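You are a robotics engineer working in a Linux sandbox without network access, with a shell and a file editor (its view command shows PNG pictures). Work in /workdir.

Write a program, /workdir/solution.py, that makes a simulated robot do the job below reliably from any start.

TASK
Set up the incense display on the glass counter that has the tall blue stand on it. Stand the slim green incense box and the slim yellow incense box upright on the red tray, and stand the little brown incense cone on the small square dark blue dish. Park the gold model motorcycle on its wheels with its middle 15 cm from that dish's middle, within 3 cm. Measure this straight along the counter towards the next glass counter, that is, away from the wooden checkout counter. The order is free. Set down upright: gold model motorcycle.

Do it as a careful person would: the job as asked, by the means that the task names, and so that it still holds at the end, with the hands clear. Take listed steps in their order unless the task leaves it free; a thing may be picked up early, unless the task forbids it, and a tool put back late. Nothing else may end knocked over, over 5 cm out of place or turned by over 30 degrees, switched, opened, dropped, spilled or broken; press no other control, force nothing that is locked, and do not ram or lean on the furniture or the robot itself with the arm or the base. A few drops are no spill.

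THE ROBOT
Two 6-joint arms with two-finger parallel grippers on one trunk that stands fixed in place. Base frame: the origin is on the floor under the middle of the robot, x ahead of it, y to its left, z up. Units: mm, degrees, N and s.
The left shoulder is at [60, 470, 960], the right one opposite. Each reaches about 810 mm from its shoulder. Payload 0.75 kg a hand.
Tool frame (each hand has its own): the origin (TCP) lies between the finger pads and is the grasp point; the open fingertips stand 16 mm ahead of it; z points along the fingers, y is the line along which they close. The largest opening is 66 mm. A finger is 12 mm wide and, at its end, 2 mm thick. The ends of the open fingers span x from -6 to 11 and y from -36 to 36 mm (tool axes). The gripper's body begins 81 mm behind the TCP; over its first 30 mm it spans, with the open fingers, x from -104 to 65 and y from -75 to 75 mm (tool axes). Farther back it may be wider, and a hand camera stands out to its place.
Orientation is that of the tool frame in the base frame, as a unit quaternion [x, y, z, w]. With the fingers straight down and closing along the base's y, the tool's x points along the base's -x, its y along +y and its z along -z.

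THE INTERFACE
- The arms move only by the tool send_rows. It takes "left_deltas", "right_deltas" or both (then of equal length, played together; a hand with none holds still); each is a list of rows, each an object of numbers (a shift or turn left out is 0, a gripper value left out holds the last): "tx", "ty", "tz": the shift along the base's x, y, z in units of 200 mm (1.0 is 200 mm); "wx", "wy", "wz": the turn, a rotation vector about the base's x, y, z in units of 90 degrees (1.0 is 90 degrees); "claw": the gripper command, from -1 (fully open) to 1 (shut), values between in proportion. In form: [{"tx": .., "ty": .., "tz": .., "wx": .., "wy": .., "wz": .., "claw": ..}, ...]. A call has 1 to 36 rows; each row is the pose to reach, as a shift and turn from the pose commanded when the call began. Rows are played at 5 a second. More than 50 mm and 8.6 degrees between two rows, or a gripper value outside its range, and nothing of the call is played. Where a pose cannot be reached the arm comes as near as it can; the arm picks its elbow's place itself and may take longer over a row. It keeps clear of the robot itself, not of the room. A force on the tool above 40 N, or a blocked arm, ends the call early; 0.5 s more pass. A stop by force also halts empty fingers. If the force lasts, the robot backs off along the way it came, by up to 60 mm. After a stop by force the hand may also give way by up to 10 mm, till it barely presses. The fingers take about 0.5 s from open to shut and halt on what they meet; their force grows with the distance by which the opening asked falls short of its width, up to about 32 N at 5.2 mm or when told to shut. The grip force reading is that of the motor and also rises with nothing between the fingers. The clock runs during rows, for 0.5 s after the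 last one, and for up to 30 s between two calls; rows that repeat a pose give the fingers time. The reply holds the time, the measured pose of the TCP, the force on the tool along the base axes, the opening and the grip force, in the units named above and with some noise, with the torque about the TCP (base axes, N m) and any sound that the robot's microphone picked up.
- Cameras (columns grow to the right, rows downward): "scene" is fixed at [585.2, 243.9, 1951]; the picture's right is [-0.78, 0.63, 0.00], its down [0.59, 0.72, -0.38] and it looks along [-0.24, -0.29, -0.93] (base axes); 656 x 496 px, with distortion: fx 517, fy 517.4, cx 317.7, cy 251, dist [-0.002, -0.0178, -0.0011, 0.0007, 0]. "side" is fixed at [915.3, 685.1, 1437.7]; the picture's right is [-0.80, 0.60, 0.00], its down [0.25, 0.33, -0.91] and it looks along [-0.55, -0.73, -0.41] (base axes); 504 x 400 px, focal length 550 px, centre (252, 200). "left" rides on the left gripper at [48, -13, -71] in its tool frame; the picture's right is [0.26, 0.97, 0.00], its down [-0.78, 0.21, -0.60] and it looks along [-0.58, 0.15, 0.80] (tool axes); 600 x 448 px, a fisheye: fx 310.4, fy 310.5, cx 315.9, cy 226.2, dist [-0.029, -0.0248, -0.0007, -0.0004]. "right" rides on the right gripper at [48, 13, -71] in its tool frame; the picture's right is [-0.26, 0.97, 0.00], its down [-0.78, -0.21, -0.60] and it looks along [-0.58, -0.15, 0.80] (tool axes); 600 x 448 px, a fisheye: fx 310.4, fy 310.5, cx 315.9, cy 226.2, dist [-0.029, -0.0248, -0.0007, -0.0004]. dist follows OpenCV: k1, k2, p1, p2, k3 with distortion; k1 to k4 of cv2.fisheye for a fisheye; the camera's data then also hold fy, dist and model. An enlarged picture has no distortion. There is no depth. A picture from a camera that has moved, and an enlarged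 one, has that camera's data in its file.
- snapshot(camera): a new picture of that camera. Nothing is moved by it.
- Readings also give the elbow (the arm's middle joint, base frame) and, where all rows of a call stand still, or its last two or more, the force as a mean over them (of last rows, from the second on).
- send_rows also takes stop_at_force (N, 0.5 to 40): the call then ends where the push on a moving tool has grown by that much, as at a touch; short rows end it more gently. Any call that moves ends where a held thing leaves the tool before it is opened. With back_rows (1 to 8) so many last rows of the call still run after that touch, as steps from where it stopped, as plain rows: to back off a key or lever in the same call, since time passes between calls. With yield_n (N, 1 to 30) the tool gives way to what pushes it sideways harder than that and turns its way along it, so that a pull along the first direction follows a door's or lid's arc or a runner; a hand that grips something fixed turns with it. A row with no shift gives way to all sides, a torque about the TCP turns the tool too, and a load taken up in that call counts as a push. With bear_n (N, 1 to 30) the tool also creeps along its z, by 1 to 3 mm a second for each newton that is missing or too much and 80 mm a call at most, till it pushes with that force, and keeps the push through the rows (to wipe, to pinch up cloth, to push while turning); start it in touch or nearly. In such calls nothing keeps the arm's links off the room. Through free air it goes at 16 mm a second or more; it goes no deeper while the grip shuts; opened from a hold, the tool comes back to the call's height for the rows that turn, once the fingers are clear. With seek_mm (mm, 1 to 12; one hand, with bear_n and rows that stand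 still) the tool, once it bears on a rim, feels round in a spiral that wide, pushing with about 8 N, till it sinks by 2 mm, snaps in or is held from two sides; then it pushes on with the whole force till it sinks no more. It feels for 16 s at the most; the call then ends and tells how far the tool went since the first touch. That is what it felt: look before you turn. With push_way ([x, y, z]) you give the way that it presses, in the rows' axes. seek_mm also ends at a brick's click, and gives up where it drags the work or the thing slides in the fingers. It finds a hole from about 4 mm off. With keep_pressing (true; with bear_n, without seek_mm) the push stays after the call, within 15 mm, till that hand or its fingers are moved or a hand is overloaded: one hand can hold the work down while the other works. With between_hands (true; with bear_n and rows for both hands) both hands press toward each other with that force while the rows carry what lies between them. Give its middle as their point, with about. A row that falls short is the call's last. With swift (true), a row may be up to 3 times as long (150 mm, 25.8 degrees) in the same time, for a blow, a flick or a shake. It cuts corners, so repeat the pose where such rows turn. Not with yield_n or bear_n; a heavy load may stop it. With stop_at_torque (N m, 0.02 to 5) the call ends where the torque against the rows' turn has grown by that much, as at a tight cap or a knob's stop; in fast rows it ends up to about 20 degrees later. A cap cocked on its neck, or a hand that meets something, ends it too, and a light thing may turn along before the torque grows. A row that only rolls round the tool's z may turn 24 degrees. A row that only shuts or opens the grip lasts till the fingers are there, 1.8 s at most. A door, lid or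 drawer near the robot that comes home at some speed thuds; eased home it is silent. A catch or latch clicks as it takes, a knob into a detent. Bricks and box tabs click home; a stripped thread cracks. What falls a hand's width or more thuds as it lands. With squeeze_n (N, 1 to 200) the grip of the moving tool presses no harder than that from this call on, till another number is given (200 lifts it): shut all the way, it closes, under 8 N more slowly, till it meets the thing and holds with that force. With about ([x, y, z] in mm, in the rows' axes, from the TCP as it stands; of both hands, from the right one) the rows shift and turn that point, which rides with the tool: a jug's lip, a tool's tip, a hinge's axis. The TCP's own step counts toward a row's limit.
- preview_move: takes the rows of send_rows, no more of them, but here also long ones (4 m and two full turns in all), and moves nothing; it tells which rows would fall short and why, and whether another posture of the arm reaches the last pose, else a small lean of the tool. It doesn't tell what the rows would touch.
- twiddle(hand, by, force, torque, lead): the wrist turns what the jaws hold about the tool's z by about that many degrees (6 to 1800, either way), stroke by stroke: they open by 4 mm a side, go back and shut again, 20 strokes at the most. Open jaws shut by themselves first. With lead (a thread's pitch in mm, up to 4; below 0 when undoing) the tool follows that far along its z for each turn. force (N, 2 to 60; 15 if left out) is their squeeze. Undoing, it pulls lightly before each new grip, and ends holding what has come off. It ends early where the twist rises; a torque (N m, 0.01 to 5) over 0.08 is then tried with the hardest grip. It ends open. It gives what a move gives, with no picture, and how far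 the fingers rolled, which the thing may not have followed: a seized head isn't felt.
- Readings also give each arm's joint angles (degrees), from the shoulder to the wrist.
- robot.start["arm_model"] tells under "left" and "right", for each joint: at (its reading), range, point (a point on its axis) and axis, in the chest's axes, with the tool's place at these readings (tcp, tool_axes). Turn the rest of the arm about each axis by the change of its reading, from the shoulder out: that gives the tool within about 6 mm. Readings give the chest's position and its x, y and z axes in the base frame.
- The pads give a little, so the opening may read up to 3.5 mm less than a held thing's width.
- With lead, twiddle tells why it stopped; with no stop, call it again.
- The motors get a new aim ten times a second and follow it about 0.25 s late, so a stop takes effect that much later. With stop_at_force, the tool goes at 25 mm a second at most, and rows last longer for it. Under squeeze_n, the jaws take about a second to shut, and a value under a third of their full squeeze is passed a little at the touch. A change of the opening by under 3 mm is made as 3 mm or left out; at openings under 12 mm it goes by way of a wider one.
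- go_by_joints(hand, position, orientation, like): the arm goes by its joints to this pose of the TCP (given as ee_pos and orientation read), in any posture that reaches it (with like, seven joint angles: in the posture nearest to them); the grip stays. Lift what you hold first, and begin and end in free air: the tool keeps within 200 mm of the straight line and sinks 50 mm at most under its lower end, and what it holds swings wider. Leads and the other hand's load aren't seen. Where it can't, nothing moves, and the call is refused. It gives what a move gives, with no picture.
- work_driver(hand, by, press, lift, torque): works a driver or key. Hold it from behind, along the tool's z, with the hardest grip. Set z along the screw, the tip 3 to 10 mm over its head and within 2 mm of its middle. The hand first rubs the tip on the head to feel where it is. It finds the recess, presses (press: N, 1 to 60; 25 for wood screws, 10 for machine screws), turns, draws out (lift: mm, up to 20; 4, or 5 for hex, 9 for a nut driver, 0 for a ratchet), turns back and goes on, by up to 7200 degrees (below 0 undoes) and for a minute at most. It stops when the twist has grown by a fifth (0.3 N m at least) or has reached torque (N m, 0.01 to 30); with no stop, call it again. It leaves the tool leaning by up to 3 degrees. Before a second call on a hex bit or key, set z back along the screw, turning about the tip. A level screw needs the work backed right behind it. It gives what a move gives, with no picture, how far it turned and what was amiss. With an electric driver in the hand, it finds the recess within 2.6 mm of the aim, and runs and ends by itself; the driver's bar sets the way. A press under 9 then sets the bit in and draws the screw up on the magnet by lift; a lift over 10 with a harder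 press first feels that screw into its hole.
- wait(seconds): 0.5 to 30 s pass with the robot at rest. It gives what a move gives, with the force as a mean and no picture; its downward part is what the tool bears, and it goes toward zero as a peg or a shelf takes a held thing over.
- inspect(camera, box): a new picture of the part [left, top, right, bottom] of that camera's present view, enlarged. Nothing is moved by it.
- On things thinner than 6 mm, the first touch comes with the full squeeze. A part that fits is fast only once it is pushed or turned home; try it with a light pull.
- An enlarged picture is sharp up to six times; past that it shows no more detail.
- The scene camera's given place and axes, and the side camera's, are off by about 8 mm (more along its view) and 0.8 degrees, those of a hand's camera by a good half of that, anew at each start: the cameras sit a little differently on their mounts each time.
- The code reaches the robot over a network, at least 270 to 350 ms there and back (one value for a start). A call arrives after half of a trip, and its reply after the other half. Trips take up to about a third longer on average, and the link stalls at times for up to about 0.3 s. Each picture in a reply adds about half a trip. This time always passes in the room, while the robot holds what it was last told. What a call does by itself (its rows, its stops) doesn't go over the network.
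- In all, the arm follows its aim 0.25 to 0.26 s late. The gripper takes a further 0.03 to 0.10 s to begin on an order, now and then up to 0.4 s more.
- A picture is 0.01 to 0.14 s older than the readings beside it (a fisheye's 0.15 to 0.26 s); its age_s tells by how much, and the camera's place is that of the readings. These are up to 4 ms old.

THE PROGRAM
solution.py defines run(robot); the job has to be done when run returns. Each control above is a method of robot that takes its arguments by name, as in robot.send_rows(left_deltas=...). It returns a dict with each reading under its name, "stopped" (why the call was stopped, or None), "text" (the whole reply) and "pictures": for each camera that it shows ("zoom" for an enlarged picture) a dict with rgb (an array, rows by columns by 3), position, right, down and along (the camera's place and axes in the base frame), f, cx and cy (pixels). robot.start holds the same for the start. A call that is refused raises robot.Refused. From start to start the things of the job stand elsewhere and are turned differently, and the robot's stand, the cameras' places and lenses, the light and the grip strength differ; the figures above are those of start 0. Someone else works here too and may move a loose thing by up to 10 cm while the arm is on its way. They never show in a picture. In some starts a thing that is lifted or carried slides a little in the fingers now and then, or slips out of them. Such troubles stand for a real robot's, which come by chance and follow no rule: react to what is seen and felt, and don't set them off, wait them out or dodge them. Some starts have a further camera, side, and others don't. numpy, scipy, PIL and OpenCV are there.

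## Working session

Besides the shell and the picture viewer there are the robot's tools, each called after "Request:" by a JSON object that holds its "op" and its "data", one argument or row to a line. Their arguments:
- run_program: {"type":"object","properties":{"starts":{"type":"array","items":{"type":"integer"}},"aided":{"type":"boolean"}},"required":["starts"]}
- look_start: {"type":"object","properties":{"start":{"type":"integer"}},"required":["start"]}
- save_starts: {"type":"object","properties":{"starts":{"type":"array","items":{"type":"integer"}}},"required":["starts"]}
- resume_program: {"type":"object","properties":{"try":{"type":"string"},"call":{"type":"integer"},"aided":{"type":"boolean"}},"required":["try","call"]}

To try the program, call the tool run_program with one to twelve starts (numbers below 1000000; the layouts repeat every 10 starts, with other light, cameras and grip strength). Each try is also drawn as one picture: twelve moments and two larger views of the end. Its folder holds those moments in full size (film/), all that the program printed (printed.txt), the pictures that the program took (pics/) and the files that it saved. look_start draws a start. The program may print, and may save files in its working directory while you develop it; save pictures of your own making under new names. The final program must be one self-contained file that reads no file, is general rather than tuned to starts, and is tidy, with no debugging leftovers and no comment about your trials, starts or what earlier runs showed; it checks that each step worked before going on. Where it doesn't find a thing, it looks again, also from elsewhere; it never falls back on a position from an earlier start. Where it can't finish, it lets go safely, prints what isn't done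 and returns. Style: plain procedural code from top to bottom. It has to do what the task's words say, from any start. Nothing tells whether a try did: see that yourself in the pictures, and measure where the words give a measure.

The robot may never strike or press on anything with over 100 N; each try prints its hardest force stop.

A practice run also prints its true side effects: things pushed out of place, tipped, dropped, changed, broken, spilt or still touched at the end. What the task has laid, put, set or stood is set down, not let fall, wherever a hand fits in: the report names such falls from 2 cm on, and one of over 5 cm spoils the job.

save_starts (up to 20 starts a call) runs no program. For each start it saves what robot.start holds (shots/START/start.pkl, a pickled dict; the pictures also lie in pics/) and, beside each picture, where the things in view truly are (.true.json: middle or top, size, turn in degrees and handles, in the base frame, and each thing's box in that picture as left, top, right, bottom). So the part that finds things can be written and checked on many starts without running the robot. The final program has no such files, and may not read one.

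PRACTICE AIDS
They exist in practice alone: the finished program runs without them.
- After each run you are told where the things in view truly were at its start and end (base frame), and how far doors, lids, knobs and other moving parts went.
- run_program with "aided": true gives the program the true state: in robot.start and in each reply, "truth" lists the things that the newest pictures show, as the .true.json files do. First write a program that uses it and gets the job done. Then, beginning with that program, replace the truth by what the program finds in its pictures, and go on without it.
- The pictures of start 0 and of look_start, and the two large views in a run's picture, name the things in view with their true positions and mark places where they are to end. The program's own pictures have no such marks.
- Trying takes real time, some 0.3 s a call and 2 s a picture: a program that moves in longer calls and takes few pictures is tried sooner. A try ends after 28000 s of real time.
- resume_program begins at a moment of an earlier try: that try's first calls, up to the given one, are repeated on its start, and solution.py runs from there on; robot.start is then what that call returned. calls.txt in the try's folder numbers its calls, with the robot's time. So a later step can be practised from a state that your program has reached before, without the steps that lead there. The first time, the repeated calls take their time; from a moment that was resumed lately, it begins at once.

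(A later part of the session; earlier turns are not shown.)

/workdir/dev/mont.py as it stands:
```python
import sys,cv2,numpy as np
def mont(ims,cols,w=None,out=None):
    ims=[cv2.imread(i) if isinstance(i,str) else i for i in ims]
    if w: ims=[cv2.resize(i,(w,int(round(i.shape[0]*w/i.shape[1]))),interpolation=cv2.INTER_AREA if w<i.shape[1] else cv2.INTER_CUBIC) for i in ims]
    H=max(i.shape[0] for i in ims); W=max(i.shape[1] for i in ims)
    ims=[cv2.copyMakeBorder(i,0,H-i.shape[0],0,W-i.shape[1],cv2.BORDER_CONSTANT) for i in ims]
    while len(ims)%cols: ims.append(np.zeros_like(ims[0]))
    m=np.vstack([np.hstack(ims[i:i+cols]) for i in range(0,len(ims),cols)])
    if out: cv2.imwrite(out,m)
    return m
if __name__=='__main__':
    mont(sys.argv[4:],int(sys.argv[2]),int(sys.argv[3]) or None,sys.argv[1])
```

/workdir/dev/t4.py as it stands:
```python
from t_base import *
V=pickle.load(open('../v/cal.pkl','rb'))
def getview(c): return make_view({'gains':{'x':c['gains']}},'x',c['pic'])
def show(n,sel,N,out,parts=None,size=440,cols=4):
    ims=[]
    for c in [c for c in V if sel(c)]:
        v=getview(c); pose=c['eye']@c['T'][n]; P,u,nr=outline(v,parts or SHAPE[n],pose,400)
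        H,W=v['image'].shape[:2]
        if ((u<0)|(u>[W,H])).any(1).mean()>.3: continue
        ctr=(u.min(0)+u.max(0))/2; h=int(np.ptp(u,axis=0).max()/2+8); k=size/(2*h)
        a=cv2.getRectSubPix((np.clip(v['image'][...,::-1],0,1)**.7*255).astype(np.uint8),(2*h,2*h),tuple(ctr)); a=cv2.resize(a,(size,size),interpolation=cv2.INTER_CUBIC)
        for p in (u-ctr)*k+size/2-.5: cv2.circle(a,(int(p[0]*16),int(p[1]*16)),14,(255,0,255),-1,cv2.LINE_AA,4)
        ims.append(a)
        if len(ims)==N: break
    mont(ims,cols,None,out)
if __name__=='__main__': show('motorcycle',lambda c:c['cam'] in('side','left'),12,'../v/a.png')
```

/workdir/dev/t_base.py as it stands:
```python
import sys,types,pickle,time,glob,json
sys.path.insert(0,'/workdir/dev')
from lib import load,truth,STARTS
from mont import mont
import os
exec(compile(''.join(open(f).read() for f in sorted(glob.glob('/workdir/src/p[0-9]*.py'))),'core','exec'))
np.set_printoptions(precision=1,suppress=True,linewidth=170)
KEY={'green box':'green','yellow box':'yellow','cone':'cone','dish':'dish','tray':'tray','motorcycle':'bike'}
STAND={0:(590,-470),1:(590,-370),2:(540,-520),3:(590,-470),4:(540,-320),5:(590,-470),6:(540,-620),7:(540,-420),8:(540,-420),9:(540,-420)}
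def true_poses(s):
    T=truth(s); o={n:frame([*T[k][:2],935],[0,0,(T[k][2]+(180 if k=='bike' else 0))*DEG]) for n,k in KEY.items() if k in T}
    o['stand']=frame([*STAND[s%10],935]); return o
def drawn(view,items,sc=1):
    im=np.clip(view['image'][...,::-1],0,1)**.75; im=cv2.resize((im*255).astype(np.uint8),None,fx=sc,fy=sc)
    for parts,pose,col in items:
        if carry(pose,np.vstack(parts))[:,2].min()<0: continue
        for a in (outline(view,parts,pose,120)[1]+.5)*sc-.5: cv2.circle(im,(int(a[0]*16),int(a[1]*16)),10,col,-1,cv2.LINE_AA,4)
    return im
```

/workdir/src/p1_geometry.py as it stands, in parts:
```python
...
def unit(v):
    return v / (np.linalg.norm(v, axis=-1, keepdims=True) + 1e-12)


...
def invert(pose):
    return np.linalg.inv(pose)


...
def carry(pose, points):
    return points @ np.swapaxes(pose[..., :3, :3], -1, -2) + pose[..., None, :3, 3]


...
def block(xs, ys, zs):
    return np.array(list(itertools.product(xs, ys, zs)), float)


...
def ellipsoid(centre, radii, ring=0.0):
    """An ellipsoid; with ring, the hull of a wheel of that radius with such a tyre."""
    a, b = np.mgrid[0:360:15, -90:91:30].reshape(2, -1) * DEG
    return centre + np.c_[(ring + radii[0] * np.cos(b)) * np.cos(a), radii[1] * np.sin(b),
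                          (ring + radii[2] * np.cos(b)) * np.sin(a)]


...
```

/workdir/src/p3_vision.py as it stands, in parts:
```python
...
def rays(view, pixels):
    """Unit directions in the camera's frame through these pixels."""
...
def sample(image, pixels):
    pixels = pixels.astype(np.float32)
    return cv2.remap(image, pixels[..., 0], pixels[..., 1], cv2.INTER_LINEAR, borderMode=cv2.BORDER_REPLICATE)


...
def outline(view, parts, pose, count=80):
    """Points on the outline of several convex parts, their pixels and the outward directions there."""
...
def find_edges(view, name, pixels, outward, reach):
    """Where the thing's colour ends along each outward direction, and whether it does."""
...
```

View /workdir/v/a.png

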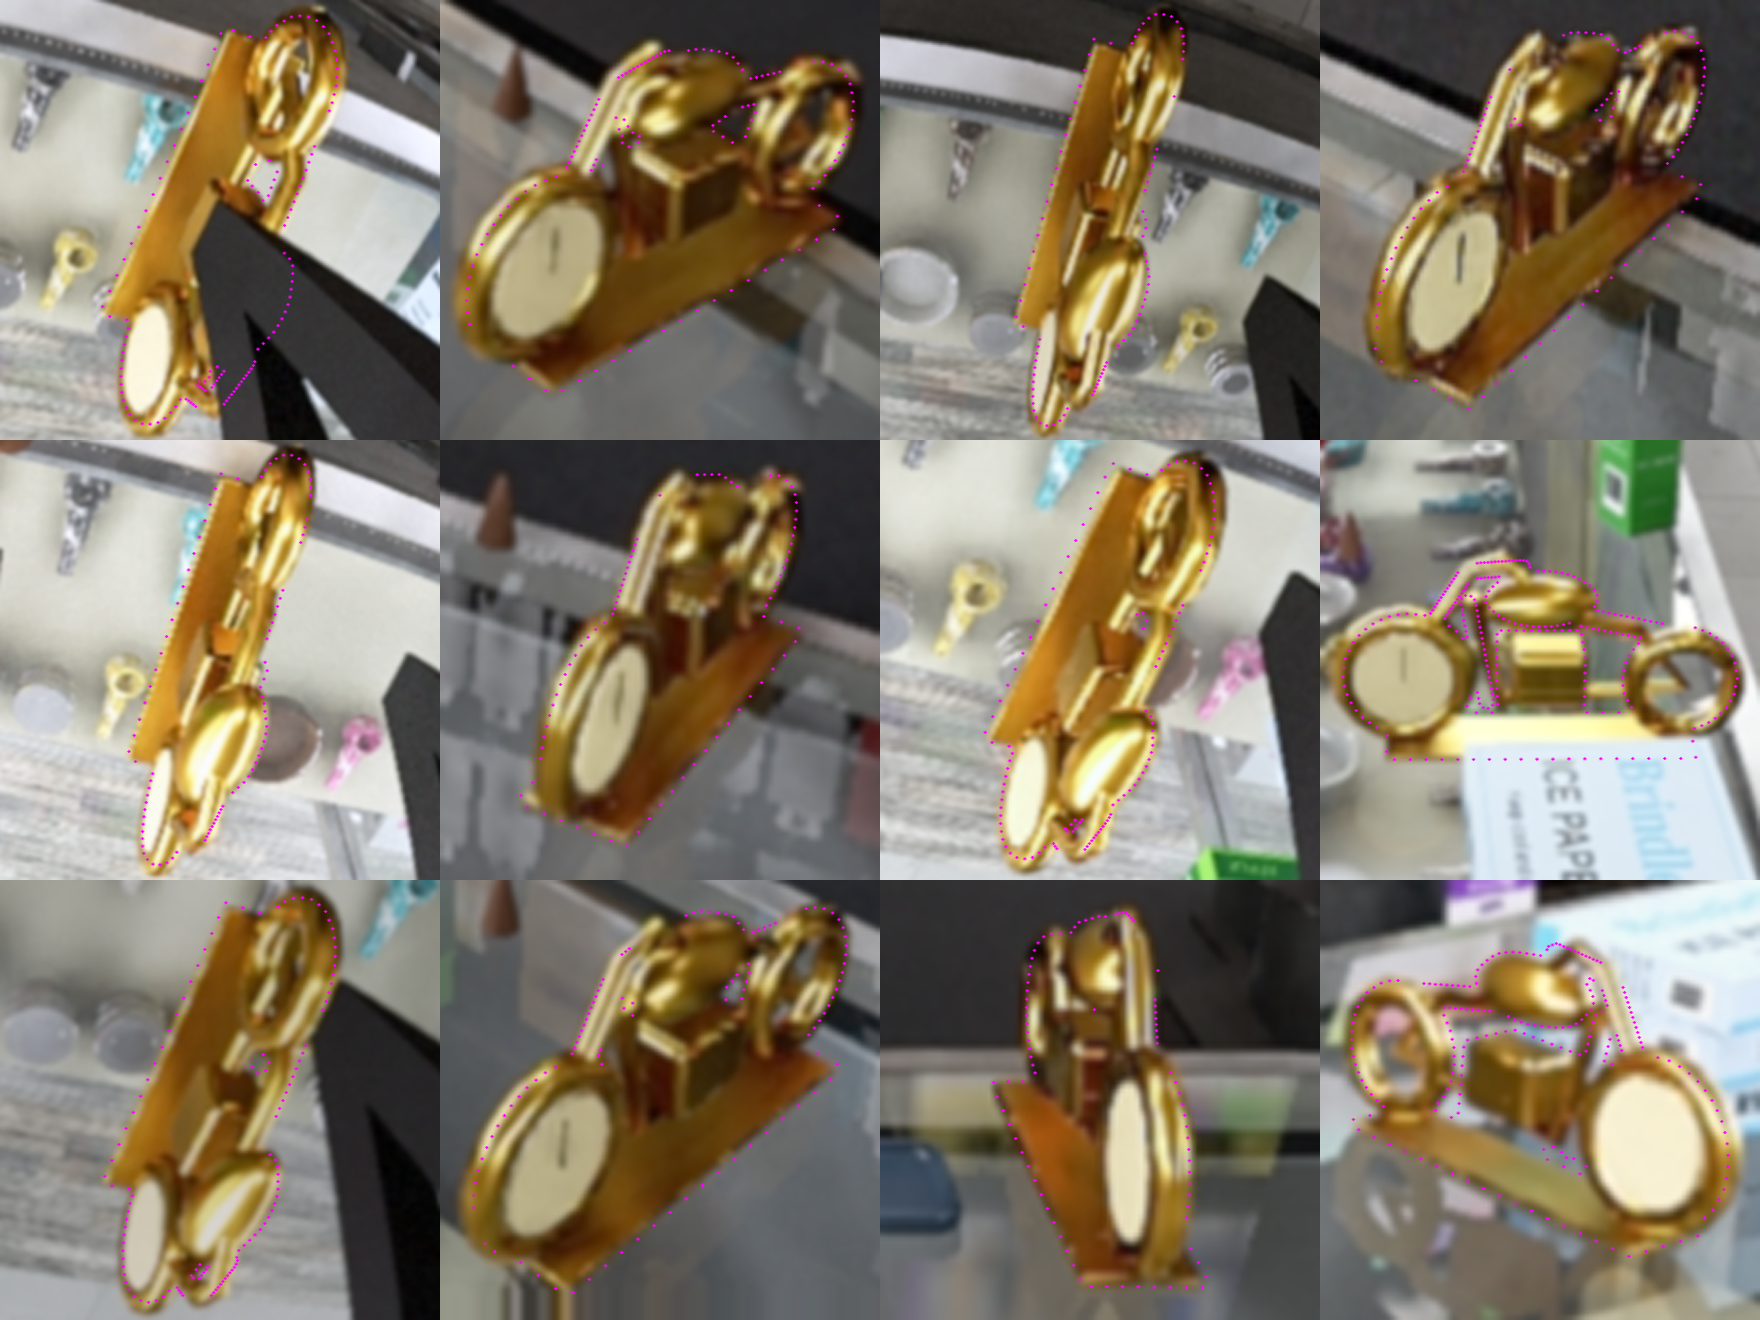

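```bash
cd /workdir/dev && cat > t5.py <<'EOF'
from t4 import *
from scipy.optimize import least_squares
def bike(p): return [block((p[0],p[1]),(-p[2],p[2]),(0,p[3])),ellipsoid([p[4],0,p[5]],[p[6],p[7],p[6]],p[8]),ellipsoid([p[9],0,p[10]],[p[11],p[12],p[11]],p[13]),
  ellipsoid([p[14],0,p[15]],p[16:19]),block((p[19],p[20]),(-p[21],p[21]),(p[22],p[23])),rod((p[24],0,65),(p[25],0,p[26]),p[27]),rod((p[25],0,p[26]),(p[28],0,p[29]),p[30]),rod((-55,0,p[31]),(-20,0,p[32]),p[33])]
M={'motorcycle':(bike,[-80,80,19,3,-73,36,6,6,26,68,40,6,6,32,0,82,29,15,14,-22,22,12,22,56,55,38,100,5,12,104,4,66,72,5],(5,4,3,3)),
 'tray':(lambda p:[np.r_[rim(p[0],p[1],p[2],p[3]),rim(p[0]-p[4],p[1]-p[4],p[2]-p[4],0)]],[130,85,18,17,4],(3,3)),
 'dish':(lambda p:[np.r_[rim(p[0],p[0],p[1],p[2]),rim(p[0]-p[3],p[0]-p[3],p[1]-p[3],0)]],[30,8,8.5,2],(3,3)),
 'cone':(lambda p:[np.r_[rim(p[0],p[0],p[0],0),rim(p[1],p[1],p[1],p[2])]],[9,1.3,32],(3,3)),
 'green box':(lambda p:[block((-p[0],p[0]),(-p[0],p[0]),(p[1],p[2]))],[20,0,140],(3,3)),
 'yellow box':(lambda p:[block((-p[0],p[0]),(-p[0],p[0]),(p[1],p[2]))],[20,0,140],(3,3)),
 'stand':(lambda p:[np.r_[block((p[0],p[1]),(-p[2],p[2]),(0,p[3])),block((p[0],p[4]),(-p[2],p[2]),[p[5]])]],[-130,130,100,45,-75,335],(12,8,5,3,3))}
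views=[getview(c) for c in V]
for v in views: v['mask']={n:m.astype(np.uint8) for n,m in v['mask'].items() if n in sys.argv[1:]}
for n in sys.argv[1:]:
    f,p0,Ls=M[n]; p0=np.array(p0,float); p=p0.copy()
    for L in Ls:
        A=[]; parts=f(p)
        for c,v in zip(V,views):
            if n not in c['T']: continue
            v=dict(v,mask={n:v['mask'][n].astype(np.float32)})
            pose=c['eye']@c['T'][n]; cov=np.unpackbits(c['cov'][n])[:v['image'][...,0].size].reshape(v['image'].shape[:2]).astype(np.float32)
            P,u,nr=outline(v,parts,pose,300 if len(parts)>1 else 60); e,ok=find_edges(v,n,u,nr,L); ok&=(sample(cov,u[None])[0]<.5)&(sample(cov,e[None])[0]<.5)
            m=unit(np.cross(rays(v,e+nr[:,::-1]*[-1,1]),rays(v,e)))
            # rotate measured plane onto the model's outline side, keep only its offset
            m0=unit(np.cross(rays(v,u+nr[:,::-1]*[-1,1]),rays(v,u))); off=-(m*P).sum(1)
            loc=carry(invert(pose),P); ml=m0@pose[:3,:3]
            k=np.argmin([np.abs((pt@ml.T).max(0)-(loc*ml).sum(1))+np.linalg.norm(np.maximum(np.maximum(pt.min(0)-loc,loc-pt.max(0)),0),axis=1) for pt in parts],0)
            sg=np.hypot(.5*np.linalg.norm(P,axis=1)/v['focal'][0],.3)
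            A.append(np.c_[ml,(loc*ml).sum(1)+off,k,sg,np.linalg.norm(P,axis=1)/v['focal'][0]][ok])
        A=np.vstack(A)
        def res(z):
            pp=f(z[:-1]); o=np.zeros(len(A))
            for k,pt in enumerate(pp): s=A[:,4]==k; o[s]=(pt@A[s,:3].T).max(0)
            return np.r_[(o-A[:,3]+z[-1]*A[:,6])/A[:,5],(z[:-1]-p0)/1.5]
        r=least_squares(res,np.r_[p,0],loss='cauchy',f_scale=L/2,diff_step=None,max_nfev=15); p=r.x[:-1]
    print(n,p,'swell px %.2f'%r.x[-1],len(A),'med %.2f'%np.median(np.abs(r.fun)))
    if n=='motorcycle': show(n,lambda c:c['cam'] in('side','left'),8,'../v/a.png',f(p))
    if n=='stand': show(n,lambda c:c['cam'] in('side','scene'),4,'../v/b.png',f(p))
EOF
time python3 t5.py motorcycle tray dish cone 'green box' 'yellow box' stand; python3 mont.py ../v/a.png 1 0 ../v/a.png ../v/b.png
```

```text
motorcycle [-79.4  79.5  18.6   3.3 -75.2  34.6   7.    5.8  24.6  71.2  40.    6.9   5.5  30.8   0.9  81.6  31.8  14.   13.  -23.   24.5  11.6  25.2  55.3  55.4  32.3 104.8   3.9
  13.9 102.6   2.5  62.6  71.9   4.7] swell px -0.04 7407 med 1.20
tray [130.7  85.6  21.6  17.2   3.7] swell px -0.29 5520 med 0.66
dish [29.5 10.8  8.   1.6] swell px 0.08 5799 med 0.60
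cone [ 8.2  1.9 29.2] swell px 0.15 6358 med 0.57
green box [ 19.4   0.4 139.5] swell px 0.30 5751 med 0.57
yellow box [ 19.4   0.6 139.8] swell px 0.35 4490 med 0.50
stand [-130.8  129.6  100.    30.1  -81.   350.4] swell px -0.67 2173 med 0.73
real	0m20.179s
user	0m27.968s
sys	0m1.662s
```

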